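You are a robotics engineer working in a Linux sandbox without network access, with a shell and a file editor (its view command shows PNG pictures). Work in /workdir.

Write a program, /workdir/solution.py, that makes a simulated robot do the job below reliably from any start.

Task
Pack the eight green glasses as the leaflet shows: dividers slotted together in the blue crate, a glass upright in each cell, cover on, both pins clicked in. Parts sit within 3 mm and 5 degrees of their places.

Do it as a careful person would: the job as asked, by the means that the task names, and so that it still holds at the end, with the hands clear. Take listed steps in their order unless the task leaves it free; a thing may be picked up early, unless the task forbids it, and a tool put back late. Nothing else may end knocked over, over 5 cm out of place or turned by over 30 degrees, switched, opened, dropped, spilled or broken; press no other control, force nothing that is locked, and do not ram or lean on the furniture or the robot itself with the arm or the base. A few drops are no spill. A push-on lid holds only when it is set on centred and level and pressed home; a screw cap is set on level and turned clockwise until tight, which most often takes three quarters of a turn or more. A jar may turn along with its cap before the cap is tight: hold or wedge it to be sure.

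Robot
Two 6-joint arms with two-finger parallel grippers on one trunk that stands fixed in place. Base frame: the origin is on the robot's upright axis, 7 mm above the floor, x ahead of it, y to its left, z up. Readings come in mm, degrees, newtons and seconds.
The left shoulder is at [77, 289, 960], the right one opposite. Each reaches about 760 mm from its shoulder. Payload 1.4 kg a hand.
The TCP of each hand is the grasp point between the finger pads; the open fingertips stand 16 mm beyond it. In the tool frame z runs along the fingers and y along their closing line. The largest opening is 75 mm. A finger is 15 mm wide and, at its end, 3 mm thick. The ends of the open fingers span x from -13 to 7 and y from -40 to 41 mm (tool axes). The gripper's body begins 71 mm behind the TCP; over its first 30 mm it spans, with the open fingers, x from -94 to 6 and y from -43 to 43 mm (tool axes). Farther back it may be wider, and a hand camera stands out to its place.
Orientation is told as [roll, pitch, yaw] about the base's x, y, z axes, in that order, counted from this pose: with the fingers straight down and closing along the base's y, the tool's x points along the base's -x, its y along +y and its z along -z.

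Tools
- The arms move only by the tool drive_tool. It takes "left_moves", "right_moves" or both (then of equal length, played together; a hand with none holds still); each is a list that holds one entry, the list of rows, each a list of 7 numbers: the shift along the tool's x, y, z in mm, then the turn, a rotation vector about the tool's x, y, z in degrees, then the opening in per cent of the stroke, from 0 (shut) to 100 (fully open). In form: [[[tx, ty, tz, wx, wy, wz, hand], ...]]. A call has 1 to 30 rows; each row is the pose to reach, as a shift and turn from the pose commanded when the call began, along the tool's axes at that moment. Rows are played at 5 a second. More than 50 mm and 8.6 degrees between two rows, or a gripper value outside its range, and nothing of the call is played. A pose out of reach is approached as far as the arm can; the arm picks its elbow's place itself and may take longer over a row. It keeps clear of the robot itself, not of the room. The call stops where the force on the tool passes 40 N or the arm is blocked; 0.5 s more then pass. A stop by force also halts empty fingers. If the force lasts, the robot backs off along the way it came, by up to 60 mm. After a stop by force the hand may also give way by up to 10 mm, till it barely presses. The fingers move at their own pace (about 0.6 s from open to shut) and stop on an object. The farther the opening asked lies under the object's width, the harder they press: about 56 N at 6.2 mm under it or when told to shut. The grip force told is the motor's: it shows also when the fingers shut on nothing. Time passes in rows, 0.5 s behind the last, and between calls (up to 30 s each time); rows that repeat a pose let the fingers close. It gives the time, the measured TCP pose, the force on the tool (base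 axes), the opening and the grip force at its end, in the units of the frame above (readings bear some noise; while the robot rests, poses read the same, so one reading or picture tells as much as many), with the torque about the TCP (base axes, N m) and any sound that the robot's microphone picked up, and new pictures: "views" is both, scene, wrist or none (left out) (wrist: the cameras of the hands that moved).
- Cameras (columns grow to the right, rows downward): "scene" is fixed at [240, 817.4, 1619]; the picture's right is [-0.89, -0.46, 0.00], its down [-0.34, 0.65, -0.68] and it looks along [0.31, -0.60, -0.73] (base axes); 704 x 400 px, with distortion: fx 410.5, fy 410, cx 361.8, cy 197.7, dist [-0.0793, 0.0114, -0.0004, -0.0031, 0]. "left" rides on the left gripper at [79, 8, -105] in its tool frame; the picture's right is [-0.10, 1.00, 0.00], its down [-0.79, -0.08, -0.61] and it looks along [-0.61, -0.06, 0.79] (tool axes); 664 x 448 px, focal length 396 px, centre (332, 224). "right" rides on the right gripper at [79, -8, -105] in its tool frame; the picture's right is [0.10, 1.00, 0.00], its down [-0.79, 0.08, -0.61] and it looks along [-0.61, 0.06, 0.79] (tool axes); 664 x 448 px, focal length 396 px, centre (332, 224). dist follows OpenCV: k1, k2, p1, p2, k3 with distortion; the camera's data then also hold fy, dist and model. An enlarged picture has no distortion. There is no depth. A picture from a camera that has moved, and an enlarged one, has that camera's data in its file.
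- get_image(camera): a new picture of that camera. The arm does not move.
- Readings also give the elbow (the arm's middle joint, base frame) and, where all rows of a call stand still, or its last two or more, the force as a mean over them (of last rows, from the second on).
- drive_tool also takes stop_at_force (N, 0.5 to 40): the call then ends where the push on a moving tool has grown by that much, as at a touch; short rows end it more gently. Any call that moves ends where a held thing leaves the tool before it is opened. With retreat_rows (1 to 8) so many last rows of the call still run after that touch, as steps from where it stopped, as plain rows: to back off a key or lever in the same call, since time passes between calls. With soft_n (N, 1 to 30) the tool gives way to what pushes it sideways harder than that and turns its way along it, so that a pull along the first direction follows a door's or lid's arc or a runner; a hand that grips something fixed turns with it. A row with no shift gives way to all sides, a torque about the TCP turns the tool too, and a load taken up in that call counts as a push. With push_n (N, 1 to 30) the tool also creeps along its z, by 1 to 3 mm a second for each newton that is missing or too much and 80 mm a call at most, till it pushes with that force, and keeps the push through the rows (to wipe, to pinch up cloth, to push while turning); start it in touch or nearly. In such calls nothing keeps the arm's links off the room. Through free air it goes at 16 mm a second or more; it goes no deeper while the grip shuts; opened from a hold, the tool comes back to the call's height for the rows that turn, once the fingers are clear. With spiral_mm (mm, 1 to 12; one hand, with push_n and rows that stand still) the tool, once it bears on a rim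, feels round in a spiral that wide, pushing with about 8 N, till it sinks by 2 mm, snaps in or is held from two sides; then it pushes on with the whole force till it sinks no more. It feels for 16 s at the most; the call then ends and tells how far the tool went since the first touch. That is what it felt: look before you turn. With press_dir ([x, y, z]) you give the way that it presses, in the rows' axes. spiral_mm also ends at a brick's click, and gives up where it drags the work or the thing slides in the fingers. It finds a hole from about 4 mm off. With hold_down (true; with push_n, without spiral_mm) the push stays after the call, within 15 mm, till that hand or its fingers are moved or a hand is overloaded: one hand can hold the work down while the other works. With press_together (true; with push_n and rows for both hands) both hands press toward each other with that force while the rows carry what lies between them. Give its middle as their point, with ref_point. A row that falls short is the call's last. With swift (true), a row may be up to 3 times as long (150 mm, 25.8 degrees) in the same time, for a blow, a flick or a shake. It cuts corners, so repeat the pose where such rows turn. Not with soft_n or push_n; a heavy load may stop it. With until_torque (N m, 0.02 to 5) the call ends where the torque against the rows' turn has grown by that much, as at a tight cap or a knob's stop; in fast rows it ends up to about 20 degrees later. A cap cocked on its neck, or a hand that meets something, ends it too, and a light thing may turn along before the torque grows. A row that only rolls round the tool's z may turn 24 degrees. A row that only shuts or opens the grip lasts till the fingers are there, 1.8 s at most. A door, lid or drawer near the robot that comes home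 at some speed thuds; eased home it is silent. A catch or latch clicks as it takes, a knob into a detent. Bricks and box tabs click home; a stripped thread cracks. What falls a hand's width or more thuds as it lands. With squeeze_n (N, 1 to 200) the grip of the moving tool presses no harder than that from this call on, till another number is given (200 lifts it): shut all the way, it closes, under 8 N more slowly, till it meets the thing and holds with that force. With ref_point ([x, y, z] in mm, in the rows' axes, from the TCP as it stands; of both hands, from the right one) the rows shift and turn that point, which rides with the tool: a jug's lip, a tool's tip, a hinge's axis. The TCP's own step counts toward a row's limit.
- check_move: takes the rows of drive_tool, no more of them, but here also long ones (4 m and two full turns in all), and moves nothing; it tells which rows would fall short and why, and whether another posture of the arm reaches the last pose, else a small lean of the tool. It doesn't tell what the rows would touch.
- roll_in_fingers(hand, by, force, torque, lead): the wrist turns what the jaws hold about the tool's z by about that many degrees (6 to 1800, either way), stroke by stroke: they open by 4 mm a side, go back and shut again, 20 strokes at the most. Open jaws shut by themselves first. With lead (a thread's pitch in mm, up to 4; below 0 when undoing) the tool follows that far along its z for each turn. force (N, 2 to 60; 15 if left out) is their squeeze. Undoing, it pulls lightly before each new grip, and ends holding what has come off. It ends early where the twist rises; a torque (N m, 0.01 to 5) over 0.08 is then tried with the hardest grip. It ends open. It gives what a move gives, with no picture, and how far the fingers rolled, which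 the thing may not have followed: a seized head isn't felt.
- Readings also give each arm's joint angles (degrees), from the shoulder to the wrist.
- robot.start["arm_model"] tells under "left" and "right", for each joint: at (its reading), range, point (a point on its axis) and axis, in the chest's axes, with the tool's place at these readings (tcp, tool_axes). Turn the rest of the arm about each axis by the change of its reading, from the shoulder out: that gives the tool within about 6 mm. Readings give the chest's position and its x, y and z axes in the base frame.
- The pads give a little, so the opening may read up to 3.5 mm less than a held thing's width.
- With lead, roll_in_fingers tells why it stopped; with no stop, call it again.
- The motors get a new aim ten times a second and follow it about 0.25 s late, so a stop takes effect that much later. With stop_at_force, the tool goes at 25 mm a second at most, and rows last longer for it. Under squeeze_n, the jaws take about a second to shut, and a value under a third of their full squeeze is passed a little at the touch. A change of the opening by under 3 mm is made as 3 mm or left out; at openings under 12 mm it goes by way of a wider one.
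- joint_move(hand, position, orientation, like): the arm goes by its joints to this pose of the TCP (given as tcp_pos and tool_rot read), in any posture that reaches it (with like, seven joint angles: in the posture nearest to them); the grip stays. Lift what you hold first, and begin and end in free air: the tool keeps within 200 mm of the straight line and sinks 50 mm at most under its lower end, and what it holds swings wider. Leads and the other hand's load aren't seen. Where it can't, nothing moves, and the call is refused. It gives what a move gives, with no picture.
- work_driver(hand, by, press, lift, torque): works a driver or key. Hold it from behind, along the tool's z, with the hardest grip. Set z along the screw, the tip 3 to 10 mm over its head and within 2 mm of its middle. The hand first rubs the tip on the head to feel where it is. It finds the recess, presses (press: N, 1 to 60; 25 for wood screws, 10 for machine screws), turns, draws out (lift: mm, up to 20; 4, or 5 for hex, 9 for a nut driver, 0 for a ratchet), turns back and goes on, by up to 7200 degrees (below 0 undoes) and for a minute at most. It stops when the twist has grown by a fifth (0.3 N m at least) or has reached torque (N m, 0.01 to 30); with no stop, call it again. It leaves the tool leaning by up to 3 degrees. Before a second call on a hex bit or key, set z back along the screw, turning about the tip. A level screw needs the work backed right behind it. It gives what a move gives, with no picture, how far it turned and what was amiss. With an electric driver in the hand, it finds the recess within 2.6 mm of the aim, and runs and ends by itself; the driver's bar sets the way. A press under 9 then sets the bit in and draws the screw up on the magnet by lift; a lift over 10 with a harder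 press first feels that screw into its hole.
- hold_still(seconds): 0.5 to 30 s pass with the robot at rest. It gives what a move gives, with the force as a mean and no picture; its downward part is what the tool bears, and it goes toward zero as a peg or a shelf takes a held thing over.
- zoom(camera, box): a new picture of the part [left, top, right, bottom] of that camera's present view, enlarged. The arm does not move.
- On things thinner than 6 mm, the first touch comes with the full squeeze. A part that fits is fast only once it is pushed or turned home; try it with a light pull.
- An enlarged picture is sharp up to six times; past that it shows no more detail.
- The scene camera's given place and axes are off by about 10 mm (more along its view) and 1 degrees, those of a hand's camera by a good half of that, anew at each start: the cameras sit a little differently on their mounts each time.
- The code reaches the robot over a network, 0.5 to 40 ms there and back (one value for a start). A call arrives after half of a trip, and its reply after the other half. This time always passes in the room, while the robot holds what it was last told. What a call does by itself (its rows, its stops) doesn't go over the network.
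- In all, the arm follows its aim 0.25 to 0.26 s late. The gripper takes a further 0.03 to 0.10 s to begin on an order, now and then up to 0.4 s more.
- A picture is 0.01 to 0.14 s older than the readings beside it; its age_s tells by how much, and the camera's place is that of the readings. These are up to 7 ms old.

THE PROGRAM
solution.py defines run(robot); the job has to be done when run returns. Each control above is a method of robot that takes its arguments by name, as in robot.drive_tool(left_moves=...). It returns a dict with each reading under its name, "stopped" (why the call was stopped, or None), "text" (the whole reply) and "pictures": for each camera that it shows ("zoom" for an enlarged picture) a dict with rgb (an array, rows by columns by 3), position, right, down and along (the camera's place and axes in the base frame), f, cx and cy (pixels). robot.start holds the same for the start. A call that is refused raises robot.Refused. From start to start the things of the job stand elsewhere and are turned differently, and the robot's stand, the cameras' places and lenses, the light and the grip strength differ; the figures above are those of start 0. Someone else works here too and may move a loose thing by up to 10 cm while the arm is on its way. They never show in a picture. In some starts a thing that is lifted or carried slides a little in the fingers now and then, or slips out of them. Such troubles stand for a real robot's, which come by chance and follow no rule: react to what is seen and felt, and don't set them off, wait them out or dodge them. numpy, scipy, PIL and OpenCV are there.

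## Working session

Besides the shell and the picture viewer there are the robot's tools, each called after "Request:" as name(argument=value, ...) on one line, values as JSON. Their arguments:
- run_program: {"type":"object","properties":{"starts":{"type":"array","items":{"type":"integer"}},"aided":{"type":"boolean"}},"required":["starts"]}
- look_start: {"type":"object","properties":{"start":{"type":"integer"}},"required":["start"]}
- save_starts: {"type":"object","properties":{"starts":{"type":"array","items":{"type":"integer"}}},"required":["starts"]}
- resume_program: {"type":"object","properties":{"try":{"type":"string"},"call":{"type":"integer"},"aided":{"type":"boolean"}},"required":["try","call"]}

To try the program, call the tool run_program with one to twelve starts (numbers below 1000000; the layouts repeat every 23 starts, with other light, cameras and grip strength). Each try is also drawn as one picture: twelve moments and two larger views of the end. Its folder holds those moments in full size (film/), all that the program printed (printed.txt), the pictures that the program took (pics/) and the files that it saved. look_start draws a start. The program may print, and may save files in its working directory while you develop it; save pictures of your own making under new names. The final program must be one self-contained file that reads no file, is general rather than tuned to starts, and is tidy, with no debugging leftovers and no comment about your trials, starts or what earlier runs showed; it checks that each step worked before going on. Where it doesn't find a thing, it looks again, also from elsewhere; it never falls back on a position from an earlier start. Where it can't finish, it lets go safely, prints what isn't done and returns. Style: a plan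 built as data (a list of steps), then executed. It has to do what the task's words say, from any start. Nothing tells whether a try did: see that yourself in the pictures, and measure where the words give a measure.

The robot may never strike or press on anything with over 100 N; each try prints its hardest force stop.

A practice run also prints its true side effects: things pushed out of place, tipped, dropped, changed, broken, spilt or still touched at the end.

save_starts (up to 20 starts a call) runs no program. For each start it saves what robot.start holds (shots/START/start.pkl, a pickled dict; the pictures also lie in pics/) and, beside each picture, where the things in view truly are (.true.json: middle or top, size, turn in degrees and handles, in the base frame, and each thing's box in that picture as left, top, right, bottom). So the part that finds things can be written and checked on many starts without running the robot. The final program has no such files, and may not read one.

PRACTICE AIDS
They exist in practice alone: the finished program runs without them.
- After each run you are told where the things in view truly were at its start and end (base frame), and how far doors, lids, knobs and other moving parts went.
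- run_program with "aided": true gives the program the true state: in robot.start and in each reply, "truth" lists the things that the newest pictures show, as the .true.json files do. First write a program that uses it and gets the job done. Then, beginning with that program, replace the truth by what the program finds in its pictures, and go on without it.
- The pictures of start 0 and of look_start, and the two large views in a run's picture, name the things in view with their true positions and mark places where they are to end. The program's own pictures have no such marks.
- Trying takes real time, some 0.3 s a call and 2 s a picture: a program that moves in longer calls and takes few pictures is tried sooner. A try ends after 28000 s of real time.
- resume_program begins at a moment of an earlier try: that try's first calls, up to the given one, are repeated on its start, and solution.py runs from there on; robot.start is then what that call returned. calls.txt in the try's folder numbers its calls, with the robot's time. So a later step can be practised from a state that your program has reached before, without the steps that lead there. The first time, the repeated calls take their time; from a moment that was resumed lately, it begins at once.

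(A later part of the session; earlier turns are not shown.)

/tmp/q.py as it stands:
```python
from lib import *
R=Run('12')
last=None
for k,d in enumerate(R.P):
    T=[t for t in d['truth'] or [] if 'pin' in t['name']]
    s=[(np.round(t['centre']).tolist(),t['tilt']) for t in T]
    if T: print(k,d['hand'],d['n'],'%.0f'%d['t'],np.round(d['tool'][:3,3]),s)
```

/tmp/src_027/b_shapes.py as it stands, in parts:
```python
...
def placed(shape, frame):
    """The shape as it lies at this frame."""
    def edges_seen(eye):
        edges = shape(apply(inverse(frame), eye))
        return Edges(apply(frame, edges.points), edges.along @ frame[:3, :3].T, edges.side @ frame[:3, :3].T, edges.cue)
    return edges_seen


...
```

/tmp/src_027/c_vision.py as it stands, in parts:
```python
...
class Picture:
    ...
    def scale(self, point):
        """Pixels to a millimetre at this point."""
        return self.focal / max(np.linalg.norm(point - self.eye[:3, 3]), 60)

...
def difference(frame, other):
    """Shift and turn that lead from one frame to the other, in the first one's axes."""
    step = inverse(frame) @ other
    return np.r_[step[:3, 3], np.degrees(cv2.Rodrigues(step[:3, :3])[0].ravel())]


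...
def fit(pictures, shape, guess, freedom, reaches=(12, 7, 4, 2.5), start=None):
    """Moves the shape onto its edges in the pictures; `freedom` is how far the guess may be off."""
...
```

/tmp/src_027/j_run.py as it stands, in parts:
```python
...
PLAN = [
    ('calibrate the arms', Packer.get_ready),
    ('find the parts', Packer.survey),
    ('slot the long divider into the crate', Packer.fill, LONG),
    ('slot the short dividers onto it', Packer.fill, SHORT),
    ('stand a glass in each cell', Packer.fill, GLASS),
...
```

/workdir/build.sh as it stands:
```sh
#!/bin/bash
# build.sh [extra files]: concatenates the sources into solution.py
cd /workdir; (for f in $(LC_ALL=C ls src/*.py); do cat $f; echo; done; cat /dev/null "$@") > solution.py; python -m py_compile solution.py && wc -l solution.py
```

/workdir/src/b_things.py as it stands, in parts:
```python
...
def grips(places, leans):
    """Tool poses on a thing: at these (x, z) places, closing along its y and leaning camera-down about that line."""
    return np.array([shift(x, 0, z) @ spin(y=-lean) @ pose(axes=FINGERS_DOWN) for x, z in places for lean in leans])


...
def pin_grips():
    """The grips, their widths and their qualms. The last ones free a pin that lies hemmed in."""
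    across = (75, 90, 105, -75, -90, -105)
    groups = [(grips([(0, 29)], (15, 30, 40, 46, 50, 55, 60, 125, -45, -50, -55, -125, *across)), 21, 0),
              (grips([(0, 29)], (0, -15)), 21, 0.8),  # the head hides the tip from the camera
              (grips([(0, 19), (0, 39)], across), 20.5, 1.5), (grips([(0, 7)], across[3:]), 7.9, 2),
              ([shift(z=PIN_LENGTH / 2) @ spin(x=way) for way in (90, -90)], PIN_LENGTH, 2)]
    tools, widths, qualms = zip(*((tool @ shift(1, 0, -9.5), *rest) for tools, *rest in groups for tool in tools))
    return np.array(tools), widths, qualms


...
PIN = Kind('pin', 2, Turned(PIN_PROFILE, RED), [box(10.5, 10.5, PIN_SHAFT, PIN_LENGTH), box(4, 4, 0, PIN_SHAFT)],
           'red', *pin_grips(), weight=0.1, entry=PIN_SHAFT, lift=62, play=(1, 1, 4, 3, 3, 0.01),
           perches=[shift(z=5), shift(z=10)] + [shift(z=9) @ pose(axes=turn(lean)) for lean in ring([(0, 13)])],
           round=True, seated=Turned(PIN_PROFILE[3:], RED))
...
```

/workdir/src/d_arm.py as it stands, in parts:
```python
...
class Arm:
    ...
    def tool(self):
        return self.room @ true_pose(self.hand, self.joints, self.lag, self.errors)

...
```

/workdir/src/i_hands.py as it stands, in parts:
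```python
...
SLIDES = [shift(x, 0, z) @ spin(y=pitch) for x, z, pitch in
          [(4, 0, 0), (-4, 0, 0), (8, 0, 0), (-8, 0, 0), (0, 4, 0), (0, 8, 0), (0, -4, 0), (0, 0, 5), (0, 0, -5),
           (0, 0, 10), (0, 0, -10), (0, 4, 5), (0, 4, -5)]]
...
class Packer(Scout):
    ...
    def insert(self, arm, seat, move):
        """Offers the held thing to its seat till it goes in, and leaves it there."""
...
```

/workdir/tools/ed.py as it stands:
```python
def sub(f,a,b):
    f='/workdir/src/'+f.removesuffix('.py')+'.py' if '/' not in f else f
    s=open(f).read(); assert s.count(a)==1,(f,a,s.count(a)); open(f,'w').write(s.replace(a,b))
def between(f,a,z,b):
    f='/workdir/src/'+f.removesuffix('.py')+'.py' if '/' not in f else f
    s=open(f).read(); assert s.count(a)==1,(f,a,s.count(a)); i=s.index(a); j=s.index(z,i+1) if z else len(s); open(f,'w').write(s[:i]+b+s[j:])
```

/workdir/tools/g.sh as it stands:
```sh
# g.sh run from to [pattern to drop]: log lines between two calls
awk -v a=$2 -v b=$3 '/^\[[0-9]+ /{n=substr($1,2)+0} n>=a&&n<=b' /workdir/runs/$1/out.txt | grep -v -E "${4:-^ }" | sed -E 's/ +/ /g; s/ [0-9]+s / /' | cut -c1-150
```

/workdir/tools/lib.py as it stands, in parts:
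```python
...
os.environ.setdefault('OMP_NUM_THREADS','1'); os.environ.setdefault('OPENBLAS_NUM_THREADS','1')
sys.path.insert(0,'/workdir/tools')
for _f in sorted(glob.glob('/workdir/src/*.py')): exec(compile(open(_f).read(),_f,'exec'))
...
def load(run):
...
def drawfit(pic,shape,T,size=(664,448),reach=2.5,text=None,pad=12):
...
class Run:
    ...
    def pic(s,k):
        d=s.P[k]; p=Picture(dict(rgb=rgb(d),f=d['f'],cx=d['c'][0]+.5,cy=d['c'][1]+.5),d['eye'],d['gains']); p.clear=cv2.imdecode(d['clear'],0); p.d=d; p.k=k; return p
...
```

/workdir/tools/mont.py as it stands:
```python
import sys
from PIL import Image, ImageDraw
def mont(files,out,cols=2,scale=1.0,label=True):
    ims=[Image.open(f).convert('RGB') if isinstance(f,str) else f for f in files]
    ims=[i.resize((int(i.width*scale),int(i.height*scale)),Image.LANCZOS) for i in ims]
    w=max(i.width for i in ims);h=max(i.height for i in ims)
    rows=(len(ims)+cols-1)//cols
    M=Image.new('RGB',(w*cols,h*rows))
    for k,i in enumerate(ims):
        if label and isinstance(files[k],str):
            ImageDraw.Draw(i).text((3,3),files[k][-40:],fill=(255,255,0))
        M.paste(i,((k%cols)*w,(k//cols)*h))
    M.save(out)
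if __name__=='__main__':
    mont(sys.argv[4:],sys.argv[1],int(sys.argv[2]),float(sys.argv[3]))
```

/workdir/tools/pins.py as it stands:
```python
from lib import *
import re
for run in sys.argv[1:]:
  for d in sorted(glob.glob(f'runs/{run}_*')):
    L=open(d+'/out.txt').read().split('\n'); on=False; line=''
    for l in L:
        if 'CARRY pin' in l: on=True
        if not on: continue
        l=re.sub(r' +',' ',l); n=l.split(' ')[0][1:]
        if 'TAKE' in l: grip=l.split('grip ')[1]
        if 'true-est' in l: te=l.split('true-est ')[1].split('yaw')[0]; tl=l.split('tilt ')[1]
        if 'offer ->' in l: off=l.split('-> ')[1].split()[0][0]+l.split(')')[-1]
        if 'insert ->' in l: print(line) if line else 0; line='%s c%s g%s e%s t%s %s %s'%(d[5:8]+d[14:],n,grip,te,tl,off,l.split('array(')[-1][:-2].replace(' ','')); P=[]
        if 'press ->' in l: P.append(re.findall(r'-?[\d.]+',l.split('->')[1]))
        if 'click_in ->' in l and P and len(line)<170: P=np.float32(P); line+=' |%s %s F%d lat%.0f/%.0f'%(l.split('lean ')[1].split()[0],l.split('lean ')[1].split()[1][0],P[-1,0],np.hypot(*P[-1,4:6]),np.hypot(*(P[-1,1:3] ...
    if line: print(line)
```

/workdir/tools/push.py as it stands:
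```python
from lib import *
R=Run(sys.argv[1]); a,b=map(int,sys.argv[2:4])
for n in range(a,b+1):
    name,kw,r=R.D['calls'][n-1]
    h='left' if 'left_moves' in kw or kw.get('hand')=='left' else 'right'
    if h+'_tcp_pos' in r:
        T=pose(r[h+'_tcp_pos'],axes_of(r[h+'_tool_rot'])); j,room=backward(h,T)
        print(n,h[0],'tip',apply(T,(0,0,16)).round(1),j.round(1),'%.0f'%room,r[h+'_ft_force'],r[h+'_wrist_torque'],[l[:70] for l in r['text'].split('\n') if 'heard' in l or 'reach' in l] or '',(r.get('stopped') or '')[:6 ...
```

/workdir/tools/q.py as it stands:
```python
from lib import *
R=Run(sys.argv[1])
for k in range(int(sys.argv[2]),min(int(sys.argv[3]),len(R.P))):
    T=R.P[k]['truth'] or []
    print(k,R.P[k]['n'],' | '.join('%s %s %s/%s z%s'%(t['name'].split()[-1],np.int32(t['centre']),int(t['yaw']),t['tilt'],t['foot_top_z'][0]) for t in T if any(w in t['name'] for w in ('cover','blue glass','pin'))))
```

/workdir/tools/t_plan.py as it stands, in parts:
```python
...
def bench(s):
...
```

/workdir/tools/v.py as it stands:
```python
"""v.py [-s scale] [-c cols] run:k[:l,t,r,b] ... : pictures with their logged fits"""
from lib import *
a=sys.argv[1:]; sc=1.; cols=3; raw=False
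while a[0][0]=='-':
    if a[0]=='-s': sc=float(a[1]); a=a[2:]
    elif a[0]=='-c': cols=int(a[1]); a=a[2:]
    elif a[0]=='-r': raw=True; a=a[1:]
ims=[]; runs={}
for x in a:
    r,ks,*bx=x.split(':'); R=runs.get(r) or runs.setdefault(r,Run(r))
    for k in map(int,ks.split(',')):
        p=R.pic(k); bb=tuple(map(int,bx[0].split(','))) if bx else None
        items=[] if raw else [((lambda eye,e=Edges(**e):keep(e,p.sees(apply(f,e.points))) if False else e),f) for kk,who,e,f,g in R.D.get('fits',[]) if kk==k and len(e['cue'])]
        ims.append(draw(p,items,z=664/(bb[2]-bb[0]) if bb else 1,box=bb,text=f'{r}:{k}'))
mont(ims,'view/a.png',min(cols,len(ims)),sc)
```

```bash
cd /workdir; bash tools/g.sh 035_start26 675 684 'TEXT|ROUTE'; bash tools/g.sh 035_start26 715 840 'TEXT|ROUTE|press|fit see_held' | cut -c1-110; python3 tools/q.py 26 0 32 | sed -n '1p;13p;22,28p' | cut -c1-190; bash tools/g.sh 033_start11 793 803 'TEXT|ROUTE'
```

```text
[677 p0] fit see_crate 0.93 294 [ 1.4 1.7 0.7 0.9 -0.2 0.3]
[677 p0] fit seat_seen 0.99 264 [-0.1 -0. -0.1 -0. 0. 0. ]
[677 p0] fit seat_seen 1.00 49 [-0.4 -1.8 -0.1 0.2 -0.1 -0.1]
[677 p0] CARRY pin 1 call 677 cpu 1
[679 p1] TAKE right pin [ 549.3 -354.3 747. ] tilt 87 lean 3 cost 1.1 grip 16
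[681 p2] fit see_thing 0.99 113 [ 1.5 -0.3 -2. 0.2 2.1 -0. ]
[718 p9] fit see_thing 0.96 45 [ 0.6 -1.3 -0.1 0.5 -0.2 -0. ]
[726 p10] fit see_thing 0.95 57 [-0.7 0.8 0.9 -0.1 0.1 -0. ]
[734 p11] fit see_thing 0.98 58 [ 0.4 0.1 0.1 0. -0. 0. ]
[736 p11] take -> width 19.1 lag [ 0.1 1.1 -1.9 1. -0.4 0.4]
[738 p12] see_held -> width 19.1 true-est [ 3.8 2.8 -1.6] yaw -7.4 tilt 87/87.6
[740 p13] see_held -> width 18.7 true-est [1.4 0.6 1.8] yaw -28.2 tilt 0/0.3
[740 p13] fit see_crate 0.88 174 [ 1.3 0.2 -0.5 0.5 -0.6 0.1]
[746 p14] see_held -> width 18.7 true-est [0.4 0.9 2.4] yaw -27.5 tilt 2/0.5
[746 p14] fit see_crate 0.71 76 [-0.6 -0.5 -0.9 -0.1 0.3 -0.1]
[750 p15] see_held -> width 17.2 true-est [0.4 0.2 4.3] yaw -31.8 tilt 9/0.9
[750 p15] fit see_crate 0.82 90 [-0.5 -0.2 -0.6 -0.1 0.1 -0. ]
[758 p16] see_held -> width 17.2 true-est [ 7.1 -0.8 9.1] yaw -32.1 tilt 10/2.2
[758 p16] fit see_crate 0.80 90 [-0.4 -0.3 0.1 -0. 0. -0. ]
[764 p17] see_held -> width 17.2 true-est [-1.1 -0.7 4.2] yaw -32.2 tilt 12/2.1
[764 p17] fit see_crate 0.87 93 [ 0.4 0. -0.1 -0. 0.1 0. ]
[773 p17] offer -> False (0, 0, 0) 8.7
[776 p18] see_held -> width 17.2 true-est [ 3.1 -0.5 0.2] yaw -31.8 tilt 10/1.0
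[776 p18] fit see_crate 0.79 87 [-0.3 -0.3 0.2 -0.1 -0.1 0.1]
[781 p19] see_held -> width 17.2 true-est [-0.2 -0.4 3.7] yaw -31.5 tilt 10/0.7
[781 p19] fit see_crate 0.81 88 [-0.2 0.2 -0. -0.1 0. -0. ]
[788 p20] see_held -> width 17.2 true-est [-0.6 0.6 3.9] yaw -31.7 tilt 10/0.3
[788 p20] fit see_crate 0.82 92 [-0.5 -0.2 -0.2 -0.1 -0. -0. ]
[792 p20] offer -> False (0, 0, 0) 8.6
[795 p21] see_held -> width 17.2 true-est [ 0.2 -1.3 3.7] yaw -31.5 tilt 11/0.5
[795 p21] fit see_crate 0.75 79 [ 0.1 -0.1 -0. -0.1 -0. -0. ]
[801 p22] see_held -> width 17.2 true-est [-1.2 -1.5 3.5] yaw -31.9 tilt 11/0.4
[801 p22] fit see_crate 0.68 76 [ 0.5 0.1 0.3 -0.1 -0.1 -0. ]
[805 p22] offer -> False (-2.5, 0, 0) 7.6
[808 p23] see_held -> width 17.2 true-est [-0. -1. 3.6] yaw -31.6 tilt 11/0.9
[808 p23] fit see_crate 0.91 98 [-0.6 -0.1 1.5 -0.1 -0.1 0.2]
[815 p24] see_held -> width 17.2 true-est [-0.9 -0.8 5.5] yaw -31.4 tilt 12/0.8
[815 p24] fit see_crate 0.79 86 [ 0.6 -0.3 0.1 0.1 -0.1 0.1]
[821 p25] see_held -> width 17.2 true-est [-0.4 -0.6 6. ] yaw -31.5 tilt 12/0.6
[821 p25] fit see_crate 0.74 81 [-0.1 0.1 -0.2 0. 0. -0.1]
[825 p25] offer -> True (2.5, 0, 0) 5.9
[830 p26] fit see_crate 1.00 125 [-1. -0.3 -0.7 -0.6 -0.1 -0.1]
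[830 p26] fit seat_seen 0.22 14 [-0.7 -0.3 11.3 12. -8.5 -0.4]
[832 p27] fit see_crate 0.96 132 [ 0. -1. -2.5 -0.3 -0.1 -0.1]
[832 p27] fit seat_seen 0.24 16 [ 0.1 -0. 8.2 3.7 -11.4 -0.1]
[834 p28] fit see_crate 0.94 130 [1.4 0.1 2.8 0.1 0.2 0.3]
[834 p28] fit seat_seen 0.27 18 [ 0.1 0. 9.7 -12.6 4.4 0.1]
[836 p29] fit see_crate 1.00 121 [-1.9 1.5 1. 0.3 0.1 -0.4]
[836 p29] fit seat_seen 0.38 25 [ -0.6 0.4 9.2 -4.7 -10.4 -0. ]
the pin does not show in its seat
[839 p30] CARRY pin 1 call 839 cpu 6
0 677 crate [387  21 754] 82/0 z731.0 | cover [386  22 799] -98/0 z767.0 | pin [ 550 -349  749] 12/87 z734.0 | pin [ 428 -529  741] -95/87 z728.0
12 738 crate [387  21 754] 82/0 z731.0 | cover [386  22 799] -98/0 z767.0 | pin [513 -98 796] -175/87 z781.0 | pin [ 428 -529  741] -95/87 z728.0
21 795 crate [386  21 754] 82/0 z731.0 | cover [386  21 799] -98/0 z767.0 | pin [402 167 800] 40/11 z776.0 | pin [ 428 -529  741] -95/87 z728.0
22 801 crate [386  21 754] 82/0 z731.0 | cover [386  21 799] -98/0 z767.0 | pin [407 168 800] 40/11 z776.0 | pin [ 428 -529  741] -95/87 z728.0
23 808 crate [386  21 754] 82/0 z731.0 | cover [386  21 799] -98/0 z767.0 | pin [402 168 837] 40/11 z814.0 | pin [ 428 -529  741] -95/87 z728.0
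24 815 crate [386  21 754] 82/0 z731.0 | cover [386  21 799] -98/0 z767.0 | pin [402 171 803] 40/12 z780.0 | pin [ 428 -529  741] -95/87 z728.0
25 821 crate [386  21 754] 82/0 z731.0 | cover [386  21 799] -98/0 z767.0 | pin [408 174 802] 40/12 z779.0 | pin [ 428 -529  741] -95/87 z728.0
26 830 crate [386  21 754] 82/0 z731.0 | cover [386  21 799] -98/0 z767.0 | pin [332 185 741] 76/87 z725.0 | pin [ 428 -529  741] -95/87 z728.0
27 832 crate [386  21 754] 82/0 z731.0 | cover [386  21 799] -98/0 z767.0 | pin [332 185 741] 76/87 z725.0 | pin [ 428 -529  741] -95/87 z728.0
[795 p0] fit see_crate 0.88 269 [-0.9 1.4 0.6 0.3 -0.4 -0.1]
[795 p0] fit seat_seen 0.09 25 [ 0.2 0.3 -0.4 0. 0.6 -0.2]
[797 p1] fit see_crate 0.86 292 [-0.1 -1.2 -0.4 -0.5 0.4 0. ]
[797 p1] fit seat_seen 0.15 40 [-1.3 -0.2 9.9 1. 0.5 -0.3]
[799 p2] fit see_crate 0.80 296 [-0.3 1. -0.6 0.2 0.2 0. ]
[799 p2] fit seat_seen 0.14 39 [ 1.8 0.9 -2.1 -2. 1.8 -0.1]
[801 p3] fit see_crate 0.89 268 [-0.1 -0.4 0. 0.2 0.1 -0. ]
[801 p3] fit seat_seen 0.09 27 [ 0.9 -1.2 0.8 -0.2 -0.2 0.2]
the cover does not show in its seat
```

```bash
cd /workdir && python3 tools/v.py -s 0.5 -c 4 26:13,14,15,17,21,25:232,100,452,260 26:30,37; sed -n '/^class Turned/,/^def [a-z]/p' src/b_shapes.py; grep -A3 "^CUE_WEIGHTS\|^BRIGHT\|^ANY" src/b_shapes.py | head -12
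```

```text
class Turned:
    """The silhouette of an opaque body with a (z, radius) profile."""

    def __init__(self, profile, cue):
        self.profile, self.cue = np.array(profile, float), cue
        self.rings = join([circle(UP * z, r, -1, cue, int(r * 4)) for z, r in profile])
        self.levels = np.arange(profile[0][0], profile[-1][0] + 0.01, 0.5)
        self.radii = np.interp(self.levels, *self.profile.T)

    def __call__(self, eye):
        groups = [self.rings]
        for low, high in zip(self.profile[:-1], self.profile[1:]):
            groups += limbs(low, high, eye, self.cue, 1.5) if high[0] - low[0] > 1 else []
        edges = join(groups)
        depths = np.array([0.7, 1.5, 2.5, 4, 6, 8, 11, 14, 18, 22, 27, 32, 38])
        passed = edges.points[:, None] + unit(eye - edges.points)[:, None] * np.r_[depths, -depths][:, None]
        inside = np.hypot(passed[..., 0], passed[..., 1]) < np.interp(passed[..., 2], *self.profile.T, 0, 0) - 0.08
        return keep(edges, ~inside.any(1))


# The crate's frame is at the middle of its underside, x along its length.
CRATE_LENGTH, CRATE_BODY, CRATE_WIDTH = 165.5, 135.5, 67.3
INNER_LENGTH, INNER_WIDTH, LIP = 126.4, 58.4, 2.2
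FLOOR, FLANGE_LOW, LEDGE, CRATE_TOP = 4.0, 24.2, 36.0, 46.0
HOLE = 152.4


def crate_shapes():
ANY, BRIGHT, DARK, YELLOW, RED, GREEN, RIM = range(7)
CUE_WEIGHTS = np.array([[0, 0, 0, 0], [0.58, 0.58, 0.58, 0], [-0.75, -0.55, -0.2, 0], [0.4, 0.3, -0.7, 0],
                        [0, -0.7, -0.7, 0], [0, 0, 0, 1], [0, 0, 0, 1]], np.float32)
```

View /workdir/view/a.png

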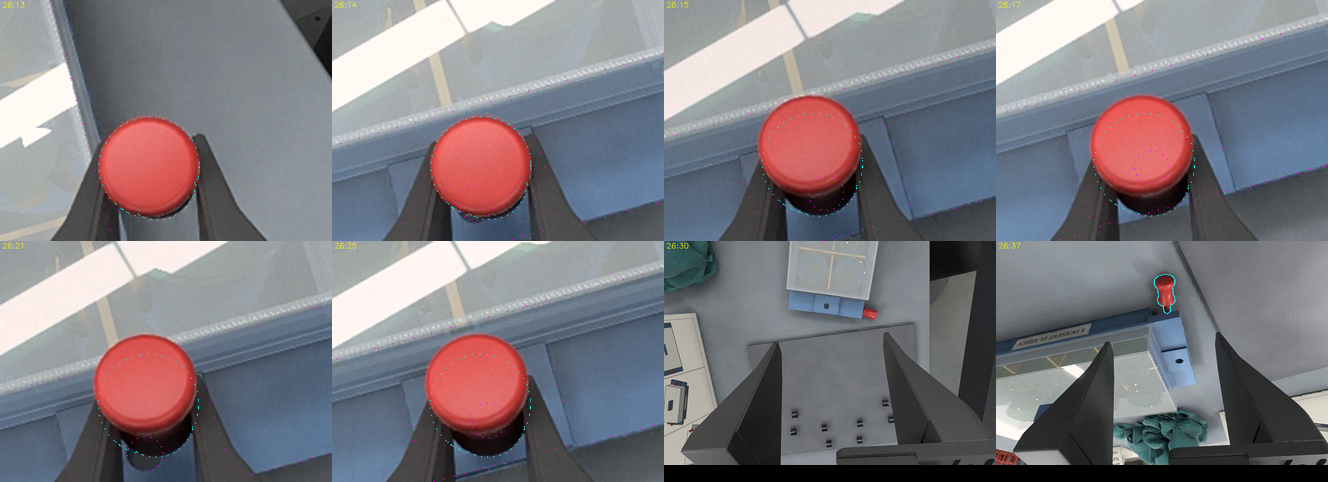

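```bash
cd /workdir && bash tools/g.sh 035_start26 738 766 'TEXT|ROUTE|press|see_crate|->' | cut -c1-110; cat > tools/q2.py <<'E'
from lib import *
R=Run('26'); ims=[]
for k in (15,21):
    p=R.pic(k); tool=p.d['tool']; grasp=R.P[14]['hold']
    sh=placed(PIN.shape,grasp)
    reach=max(2.5*p.scale(tool[:3,3]),4); reaches=np.geomspace(reach,2.5,2+int(2*math.log(reach/2.5)))
    for j in [np.eye(4)]+SLIDES:
        f=fit([p],sh,tool@j,(1.5,.6,1.5,1.8,2,1.8),reaches); print(k,difference(np.eye(4),j)[[0,2,4]],'%.2f'%f.share,f.count,difference(tool,f.frame).round(1)) if k==15 else 0
        if k==15 and len(ims)<4: ims.append(drawfit(p,sh,f.frame,size=(330,330),pad=30))
mont(ims,'view/a.png',4)
E
python3 tools/q2.py
```

```text
[738 p12] fit see_held 0.92 24 [-0.1 -0.2 0.1 -0.4 -0.1 -0.5]
[740 p13] fit see_held 0.96 25 [-0. 0. 0.1 -0.1 0.3 -0.1]
[746 p14] fit see_held 0.83 20 [ 0. -0. 0.1 0. -0.5 -0. ]
[750 p15] fit see_held 0.50 12 [ 0.7 -0.1 0.5 0.5 0.1 0.3]
[758 p16] fit see_held 0.72 21 [ 0.8 -0.6 8.7 1.3 2.1 0.5]
[764 p17] fit see_held 0.50 12 [ 0.7 -0.2 0.5 0.6 0.2 0.4]
15 [0. 0. 0.] 0.50 12 [ 0.7 -0.1  0.5  0.5  0.1  0.3]
15 [4. 0. 0.] 0.61 17 [ 5.1 -0.1  0.3  0.1 -0.1 -0.1]
15 [-4.  0.  0.] 0.00 0 [-4.  0.  0.  0.  0.  0.]
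15 [8. 0. 0.] 0.29 9 [8.6 0.4 0.7 0.1 0.1 0.6]
15 [-8.  0.  0.] 0.17 4 [-7.6 -0.1  0.4  0.1 -0.4  0. ]
15 [0. 4. 0.] 0.50 12 [-1.1 -0.3  2.9  0.7 -0.6  0.3]
15 [0. 8. 0.] 0.69 20 [ 0.7 -0.4  8.7  1.1  2.1  0.6]
15 [ 0. -4.  0.] 0.00 0 [-0. -0. -4.  0.  0.  0.]
15 [0. 0. 5.] 0.52 13 [ 0.3  0.4  0.4 -0.   4.9  0.5]
15 [ 0.  0. -5.] 0.42 10 [ 1.6 -0.2  1.3  0.5 -3.8  0.3]
15 [ 0.  0. 10.] 0.29 5 [0.7 0.2 0.6 0.  9.9 0.3]
15 [  0.   0. -10.] 0.00 0 [  0.   0.   0.  -0. -10.  -0.]
15 [0. 4. 5.] 0.54 14 [-1.6  0.5  2.8 -0.   5.2  0.5]
15 [ 0.  4. -5.] 0.42 10 [ 0.  -0.2  3.9  0.6 -5.1  0.4]
```

View /workdir/view/a.png

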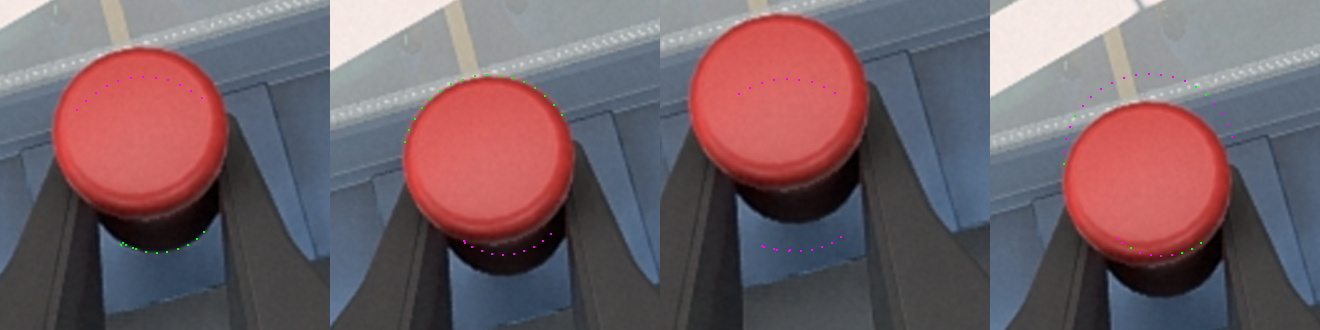

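```bash
cd /workdir && bash tools/g.sh 035_start26 839 884 'ROUTE|press' | cut -c1-150; python3 tools/push.py 26 176 181; python3 tools/q.py 26 30 44 | cut -c1-190 | sed -n '1p;9p;14p'
```

```text
[839 p30] CARRY pin 1 call 839 cpu 6
[841 p31] fit see_thing 0.50 36 [ 5. -1.8 4. 2.6 -2. 0. ]
[843 p32] fit see_thing 0.44 47 [ 7.6 -3.7 10.5 2.7 0.4 0. ]
[845 p33] fit see_thing 0.49 38 [ 3.8 8.6 2.9 -1.3 -0.3 -0. ]
[847 p34] CARRY pin 1 call 847 cpu 7
no hand can take the pin to its place
[851 p35] CARRY pin 1 call 851 cpu 8
[853 p36] TAKE left pin [332.8 183.3 741.6] tilt 87 lean 12 cost 8.5 grip 29
[855 p37] fit see_thing 0.90 94 [-2.2 -0.4 -1.2 -0.4 1. 0. ]
the hand does not get down to the pin
[866 p37] CARRY pin 1 call 866 cpu 9
[868 p38] fit see_thing 0.72 87 [-1. 0.5 1.4 1.6 -3.7 0. ]
no hand can take the pin to its place
[870 p38] CARRY pin 1 call 870 cpu 9
[872 p39] fit see_thing 0.55 63 [ 0. 0.7 1.8 -1.5 0.9 0. ]
no hand can take the pin to its place
[876 p40] CARRY pin 1 call 876 cpu 10
[878 p41] TAKE left pin [332.7 183.2 741.5] tilt 87 lean 12 cost 10.0 grip 29
[880 p42] fit see_thing 0.93 99 [-2.2 0. -1.6 -0.2 0.3 0. ]
the hand does not get down to the pin
176 l tip [333.3 206.3 894.4] [  1.4  18.  107.7  65.5  20.5 -62.7] 22 [0.2, -0.7, -3.0] [0.01, -0.07, 0.02]  
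177 l tip [314.4 194.8 846.2] [ -8.3  11.6 122.   44.7  12.  -42.8] 43 [1.2, 0.2, 0.4] [0.04, 0.05, 0.03]  
179 l tip [312.9 180.7 832. ] [-24.9   4.9 130.3  30.3  -1.5  -8.3] 45 [1.7, 0.7, -0.4] [-0.03, -0.01, 0.0]  
181 l tip [315.4 180.4 782.1] [-24.9  13.2 134.7  17.9  -1.6  -7.9] 40 [-0.3, -0.8, 0.4] [0.0, 0.03, -0.01]  
30 839 crate [386  21 754] 82/0 z731.0 | cover [386  21 799] -98/0 z767.0 | pin [332 185 741] 76/87 z725.0 | pin [ 428 -529  741] -95/87 z728.0
38 868 crate [387  21 754] 82/0 z731.0 | cover [387  20 799] -98/0 z767.0 | pin [332 185 741] 76/87 z725.0 | pin [ 428 -529  741] -95/87 z728.0
43 893 crate [387  21 754] 82/0 z731.0 | cover [388  20 799] -98/0 z767.0 | pin [332 185 741] 76/87 z725.0 | pin [ 428 -529  741] -95/87 z728.0
```

```bash
cd /workdir && python3 tools/push.py 26 181 189; python3 - <<'E'
import pickle
D=pickle.load(open('runs/035_start26/dev.pkl','rb'))
for n in (185,186,187): print([l for l in D['calls'][n-1][2]['text'].split('\n') if not l.startswith(('left_','right_','chest','time'))])
E
```

```text
181 l tip [315.4 180.4 782.1] [-24.9  13.2 134.7  17.9  -1.6  -7.9] 40 [-0.3, -0.8, 0.4] [0.0, 0.03, -0.01]  
182 l tip [310.2 182.7 763.5] [-25.   16.5 136.2  14.3  -1.7  -7.7] 39 [-1.6, 0.6, -0.6] [-0.06, 0.01, 0.01]  
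183 l tip [313.1 181.8 764.8] [-24.9  16.5 135.7  14.4  -1.6  -7.6] 39 [-1.0, 0.6, 0.1] [-0.02, -0.01, -0.02]  
184 l tip [314.7 182.2 765.5] [-24.8  16.6 135.3  14.7  -1.8  -7.8] 40 [-3.6, -0.5, 0.6] [-0.02, -0.11, 0.06]  
185 l tip [315.4 182.7 765.7] [-24.7  16.7 135.1  14.9  -1.8  -7.2] 40 [-0.9, -1.2, 1.9] [-0.02, -0.09, -0.03]  
186 l tip [315.6 182.8 766. ] [-24.6  16.8 134.8  15.3  -1.7  -7.2] 40 [-3.2, 1.9, 1.1] [-0.02, -0.02, 0.0]  
187 l tip [315.4 183.  766. ] [-24.6  17.  134.5  15.7  -1.8  -7.4] 40 [-4.2, 0.9, 1.1] [-0.02, -0.12, -0.02]  
188 l tip [315.3 182.6 766.1] [-24.6  17.1 134.4  15.8  -1.7  -7.4] 41 [-3.5, 1.4, 3.6] [-0.18, -0.24, -0.04]  
189 l tip [308.7 182.8 754.4] [-25.2  18.1 136.9  12.   -1.8  -7.6] 38 [-7.1, 3.6, 26.2] [-0.89, -1.03, -0.1]  
["left joints allow a turn about the tool's z of: [130.0, -110.0]"]
["left joints allow a turn about the tool's z of: [130.0, -110.0]"]
["left joints allow a turn about the tool's z of: [130.0, -110.0]"]
```

```bash
cd /workdir && cat > /tmp/e.py <<'E'
import sys; sys.path.insert(0,'/workdir/tools')
from ed import *
sub('b_things',"""60, 125, -45, -50, -55, -125, *across)), 21, 0),
""","""60, 125, -125, *across)), 21, 0),
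              (grips([(0, 39)], (-56, -62, -68)), 21, 0), (grips([(0, 39)], (-45, -50)), 21, 0.5),
""")
sub('/workdir/tools/pins.py',"on=False; line=''","on=False; line=''; P=[]")
sub('/workdir/tools/pins.py',"        if 'true-est' in l: te=","        if 'true-est' in l: te=l.split('width ')[1][:4]+")
E
python3 /tmp/e.py; cat > exp/e30.py <<'E'

RESUME=[('027_start26',603),('027_start29',587),('027_start37',663),('027_start39',835),('027_start18',764),('027_start13',643)]
del PLAN[2:6]
def fresh(J):
    for t in J.bench.things: t.qualms=0.
    return True
PLAN.insert(2,('first',fresh))
E
./build.sh exp/dev.py exp/e30.py
```

```text
2422 solution.py
```

Request:
resume_program(try="027_start37", call=663, aided=true)

```text
start 37: the program ran to its end; ended at 1080 s after 152 calls; force stops 0; side effects: none; picture: runs/036_start37/film.png
truly, at the start (base frame, mm): blue glass crate middle [424.0, 175.0, 754.0], turned 117.0 degrees; long divider middle [403.0, 535.0, 759.0], turned 12.0 degrees; short divider middle [467.0, 592.0, 759.0], turned 12.0 degrees; short divider middle [321.0, 561.0, 759.0], turned 12.0 degrees; short divider middle [385.0, 617.0, 759.0], turned 12.0 degrees; green dessert glass middle [614.0, -34.0, 772.0], turned -77.0 degrees; green dessert glass middle [632.0, -112.0, 772.0], turned -77.0 degrees; green dessert glass middle [650.0, -190.0, 772.0], turned -77.0 degrees; green dessert glass middle [536.0, -52.0, 772.0], turned -77.0 degrees; green dessert glass middle [554.0, -130.0, 772.0], turned -77.0 degrees; green dessert glass middle [572.0, -208.0, 772.0], turned -77.0 degrees; green dessert glass middle [458.0, -71.0, 772.0], turned -77.0 degrees; green dessert glass middle [386.0, -127.0, 769.0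], turned -156.0 degrees; clear crate cover middle [423.0, 441.0, 771.0], turned 12.0 degrees; red locking pin middle [526.0, -246.0, 749.0], turned -71.0 degrees; red locking pin middle [481.0, -139.0, 749.0], turned 156.0 degrees
truly, at the end (base frame, mm): blue glass crate middle [425.0, 175.0, 754.0], turned 117.0 degrees; long divider middle [424.0, 174.0, 755.0], turned -63.0 degrees; short divider middle [454.0, 117.0, 755.0], turned 27.0 degrees; short divider middle [395.0, 231.0, 755.0], turned 27.0 degrees; short divider middle [425.0, 175.0, 755.0], turned 27.0 degrees; green dessert glass middle [437.0, 216.0, 768.0], turned -70.0 degrees; green dessert glass middle [495.0, 101.0, 768.0], turned -39.0 degrees; green dessert glass middle [466.0, 158.0, 768.0], turned -54.0 degrees; green dessert glass middle [383.0, 189.0, 768.0], turned 60.0 degrees; green dessert glass middle [413.0, 130.0, 768.0], turned -35.0 degrees; green dessert glass middle [442.0, 76.0, 768.0], turned -21.0 degrees; green dessert glass middle [407.0, 274.0, 768.0], turned -43.0 degrees; green dessert glass middle [355.0, 246.0, 768.0], turned -130.0 degrees; clear crate cover middle [424.0, 175.0, 799.0], turned -63.0 degrees; red locking pin middle [494.0, 39.0, 777.0], turned -100.0 degrees; red locking pin middle [355.0, 310.0, 776.0], turned 89.0 degrees
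```

Request:
resume_program(try="027_start29", call=587, aided=true)

```text
start 29: the program ran to its end; ended at 996 s after 135 calls; force stops 0; side effects: none; picture: runs/037_start29/film.png
truly, at the start (base frame, mm): blue glass crate middle [488.0, 59.0, 757.0], turned 176.0 degrees; long divider middle [562.0, 354.0, 762.0], turned -9.0 degrees; short divider middle [643.0, 384.0, 762.0], turned -9.0 degrees; short divider middle [494.0, 407.0, 762.0], turned -9.0 degrees; short divider middle [575.0, 437.0, 762.0], turned -9.0 degrees; green dessert glass middle [513.0, -258.0, 775.0], turned -103.0 degrees; green dessert glass middle [495.0, -336.0, 775.0], turned -103.0 degrees; green dessert glass middle [529.0, -424.0, 772.0], turned -90.0 degrees; green dessert glass middle [459.0, -181.0, 770.0], turned 174.0 degrees; green dessert glass middle [417.0, -319.0, 775.0], turned -103.0 degrees; green dessert glass middle [407.0, -409.0, 775.0], turned -80.0 degrees; green dessert glass middle [374.0, -203.0, 775.0], turned -100.0 degrees; green dessert glass middle [271.0, -225.0, 772.0], turned -52.0 degrees; clear crate cover middle [547.0, 259.0, 774.0], turned -9.0 degrees; red locking pin middle [277.0, -336.0, 752.0], turned -107.0 degrees; red locking pin middle [343.0, -284.0, 751.0], turned -40.0 degrees
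truly, at the end (base frame, mm): blue glass crate middle [364.0, 13.0, 757.0], turned 83.0 degrees; long divider middle [364.0, 13.0, 758.0], turned -97.0 degrees; short divider middle [372.0, 77.0, 758.0], turned -7.0 degrees; short divider middle [364.0, 14.0, 758.0], turned -7.0 degrees; short divider middle [356.0, -50.0, 758.0], turned -7.0 degrees; green dessert glass middle [338.0, 49.0, 771.0], turned -77.0 degrees; green dessert glass middle [398.0, 42.0, 771.0], turned -66.0 degrees; green dessert glass middle [407.0, 105.0, 771.0], turned -44.0 degrees; green dessert glass middle [347.0, 112.0, 771.0], turned 140.0 degrees; green dessert glass middle [329.0, -16.0, 771.0], turned -65.0 degrees; green dessert glass middle [380.0, -86.0, 771.0], turned -115.0 degrees; green dessert glass middle [390.0, -23.0, 771.0], turned -88.0 degrees; green dessert glass middle [322.0, -77.0, 771.0], turned -15.0 degrees; clear crate cover middle [365.0, 13.0, 802.0], turned -97.0 degrees; red locking pin middle [345.0, -138.0, 780.0], turned -142.0 degrees; red locking pin middle [383.0, 165.0, 779.0], turned 91.0 degrees
```

Request:
resume_program(try="027_start26", call=603, aided=true)

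```text
start 26: the program ran to its end; ended at 1021 s after 164 calls; force stops 0; side effects: none; picture: runs/038_start26/film.png
truly, at the start (base frame, mm): blue glass crate middle [387.0, 21.0, 754.0], turned 82.0 degrees; long divider middle [383.0, 391.0, 759.0], turned 7.0 degrees; short divider middle [453.0, 442.0, 759.0], turned 7.0 degrees; short divider middle [304.0, 425.0, 759.0], turned 7.0 degrees; short divider middle [374.0, 475.0, 759.0], turned 7.0 degrees; green dessert glass middle [551.0, -202.0, 772.0], turned -85.0 degrees; green dessert glass middle [576.0, -270.0, 772.0], turned 175.0 degrees; green dessert glass middle [619.0, -353.0, 769.0], turned -62.0 degrees; green dessert glass middle [471.0, -209.0, 772.0], turned -85.0 degrees; green dessert glass middle [477.0, -288.0, 772.0], turned -85.0 degrees; green dessert glass middle [484.0, -368.0, 772.0], turned -85.0 degrees; green dessert glass middle [391.0, -215.0, 772.0], turned -85.0 degrees; green dessert glass middle [358.0, -302.0, 772.0], turned -29.0 degrees; clear crate cover middle [394.0, 296.0, 771.0], turned 7.0 degrees; red locking pin middle [550.0, -349.0, 749.0], turned 12.0 degrees; red locking pin middle [348.0, -406.0, 749.0], turned -136.0 degrees
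truly, at the end (base frame, mm): blue glass crate middle [386.0, 21.0, 754.0], turned 82.0 degrees; long divider middle [386.0, 22.0, 755.0], turned -98.0 degrees; short divider middle [377.0, -42.0, 755.0], turned -9.0 degrees; short divider middle [386.0, 22.0, 755.0], turned -9.0 degrees; green dessert glass middle [421.0, 49.0, 768.0], turned -154.0 degrees; green dessert glass middle [411.0, -15.0, 768.0], turned -60.0 degrees; green dessert glass middle [352.0, -6.0, 768.0], turned -46.0 degrees; green dessert glass middle [341.0, -70.0, 768.0], turned -145.0 degrees; green dessert glass middle [401.0, -77.0, 768.0], turned -72.0 degrees; clear crate cover middle [386.0, 22.0, 799.0], turned -98.0 degrees; red locking pin middle [364.0, -129.0, 776.0], turned -61.0 degrees; divider board middle [387.0, 362.0, 741.0], turned -83.0 degrees
```

```bash
cd /workdir && for r in 036 037 038; do python3 tools/s.py $r | cut -c1-500; python3 tools/fin.py $r; done; python3 tools/pins.py 033 036 037 038
```

```text
37:  < resumed 027_start37 663> Rpi3> Rpi32!!. push!!!!*! Rpi2> Lpi31!!. push!!!*!@ [1080s p35 cpu 7] 
036_start37 lo 1.4/0/0 | sh 1.4/0/0 | gl 2.9/0/0 | co 1.0/0/0 | pi 0.3/1/1 1.1/0/1
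29:  < resumed 027_start29 587> Rpi17> Lpi31!!. push!!!!*! Rpi10> Rpi32!!.*@ [996s p33 cpu 6] 
037_start29 lo 0.0/0/0 | sh 1.0/0/0 | gl 2.1/0/0 | co 1.0/0/0 | pi 0.9/0/1 0.5/1/1
26:  < resumed 027_start26 603> Rpi2> Rpi32!!. push!!*! Rpi3> Lpi43 <c699p23 the pin is not where it was> Lpi42 <c705p25 the pin is not where it was> Lpi30!!. push!!!*!@ [1021s p41 cpu 8] 
038_start26 lo 1.0/0/0 | sh 1.3/0/0 | gl 1.9/0/0 | co 1.0/0/0 | pi 1.2/0/0 1.3/0/2
03311 c878 g8 e17.5[-0.9 -2.4 1.7]  t0/0.3 T -1.8 [0.,0.5,5.,1.] |10 F F24 lat3/4 |9 T F18 lat2/3
03311 c981 g8 e17.2[-1.4 -2.7 8.8]  t4/0.2 T -6.8 [-1.2,1.3,5.,3.] |1 T F21 lat1/1
03637 c718 g15 e19.0[0.4 0.1 3.1]  t1/0.2 T -1.4 [-0.6,-0.6,4.,1.] |14 T F21 lat1/4
03637 c790 g15 e19.6[-0.1 1.1 1.1]  t2/0.7 T 0.7 [-0.3,1.1,4.,2.] |1 T F18 lat1/1
03729 c641 g15 e19.8[-0.2 0.5 1.4]  t1/0.5 T 0.9 [-0.8,0.3,5.,1.] |3 T F21 lat1/2
03729 c714 g15 e19.8[ 0.7 -0.2 2.6]  t1/0.3 T -4.1 [-0.2,-0.5,1.,1.]
03826 c656 g15 e19.1[0.9 1.6 1.6]  t1/0.6 T -0.8 [0.8,0.9,4.,1.] |1 T F15 lat2/1
03826 c742 g15 e19.1[ 1.3 -0.8 1.4]  t1/0.4 T -1.6 [0.1,0.2,4.,2.] |5 T F18 lat1/2
```

```bash
cd /workdir && cat tools/fin.py; python3 tools/fin.py 027 2>&1 | tail -8; bash tools/g.sh 038_start26 694 712 'ROUTE|press|TEXT' | cut -c1-120; python3 tools/v.py -s 0.5 -c 4 26:22,23,25,27; python3 tools/q.py 26 22 28 | sed 's/crate[^|]*|//; s/cover[^|]*|//'
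```

```text
"""fin.py NNN: true misses of the parts (mm sideways/height/tilt) as last seen"""
from lib import *
import re
NAMES={LONG:'long div',SHORT:'short div',GLASS:'dessert',COVER:'cover',PIN:'pin'}
for run in sorted(sum((glob.glob(f'/workdir/runs/{a}*') for a in sys.argv[1:]),[]),key=lambda d:int(re.findall(r'start(\d+)',d)[0])):
    P=pickle.load(open(run+'/dev.pkl','rb'))['pics']; out=[]; C=np.eye(4); res={}
    for d in P:
        T=d['truth'] or []; c=[t for t in T if 'blue glass' in t['name']]
        if not c: continue
        c=c[0]; C=facing(pose((*c['centre'][:2],c['foot_top_z'][0]),turn((0,0,c['yaw']))),C)
        for k,n in NAMES.items():
            for i,s in enumerate(SEATS[k]):
                for t in T:
                    v=apply(inverse(C),(*t['centre'][:2],t['foot_top_z'][0]))-s[:3,3] if n in t['name'] and 'holder' not in t['name'] and 'centre' in t else np.ones(3)*99
                    if np.linalg.norm(v)<20: res[k.name,i]=(np.hypot(*v[:2]),v[2],t['tilt'])
    for k in NAMES:
        r=[v for (n,i),v in res.items() if n==k.name]
        out.append(k.name[:2]+('' if len(r)==k.count else '(%d!)'%len(r))+' '+' '.join('%.1f/%d/%d'%tuple(v) for v in (r if k is PIN else [np.max(r,0)] if r else [])))
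    print(run.split('/')[-1],' | '.join(out))
027_start11 lo 0.0/0/0 | sh 0.3/0/0 | gl 2.8/0/0 | co(0!)  | pi(0!) 
027_start13 lo 0.0/0/0 | sh 1.1/0/0 | gl 3.4/0/0 | co 0.0/0/0 | pi 0.6/0/1 1.1/0/2
027_start18 lo 0.0/0/0 | sh 1.1/0/0 | gl 1.7/0/0 | co 1.0/0/0 | pi 0.8/1/1 1.0/0/2
027_start26 lo 1.0/0/0 | sh 1.0/0/0 | gl 5.7/0/0 | co 4.0/0/4 | pi 1.5/6/4 0.6/4/4
027_start29 lo 0.0/0/0 | sh 1.4/0/0 | gl 2.1/0/0 | co 1.4/0/0 | pi 0.9/0/2 5.5/9/14
027_start37 lo 1.0/0/0 | sh 1.0/0/0 | gl 2.9/0/0 | co 0.0/0/0 | pi 0.3/1/1 0.8/0/1
027_start39 lo 0.0/0/0 | sh 0.9/0/0 | gl 2.6/0/0 | co 0.0/0/0 | pi 0.1/0/1 1.3/0/1
027_start46 lo(0!)  | sh(0!)  | gl(0!)  | co(0!)  | pi(0!) 
[697 p22] TAKE left pin [266.9 87. 740.6] tilt 105 lean 43 cost 5.8 grip 16
[699 p23] fit see_thing 0.42 42 [ 1.6 -0.9 1.7 1.6 -0.6 0. ]
the pin is not where it was
[701 p23] CARRY pin 1 call 701 cpu 6
[703 p24] TAKE left pin [266.1 88. 743.4] tilt 104 lean 42 cost 5.4 grip 16
[705 p25] fit see_thing 0.46 46 [ 0.8 -0. -1.4 5.1 5.6 -0. ]
the pin is not where it was
[707 p25] CARRY pin 1 call 707 cpu 7
[709 p26] TAKE left pin [265.9 87.1 740. ] tilt 86 lean 30 cost 3.8 grip 15
[711 p27] fit see_thing 0.97 89 [ 0.6 0.3 -1.5 0.5 -1.4 -0. ]
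22 697   pin [267  88 741] -172/87 z726.0 | pin [ 364 -129  776] -61/0 z755.0
23 699   pin [267  88 741] -172/87 z726.0 | pin [ 364 -129  776] -61/0 z755.0
24 703   pin [267  88 741] -172/87 z726.0 | pin [ 364 -129  776] -61/0 z755.0
25 705   pin [267  88 741] -172/87 z726.0 | pin [ 364 -129  776] -61/0 z755.0
26 709   pin [267  88 741] -172/87 z726.0 | pin [ 364 -129  776] -61/0 z755.0
27 711   pin [267  88 741] -172/87 z726.0 | pin [ 364 -129  776] -61/0 z755.0
```

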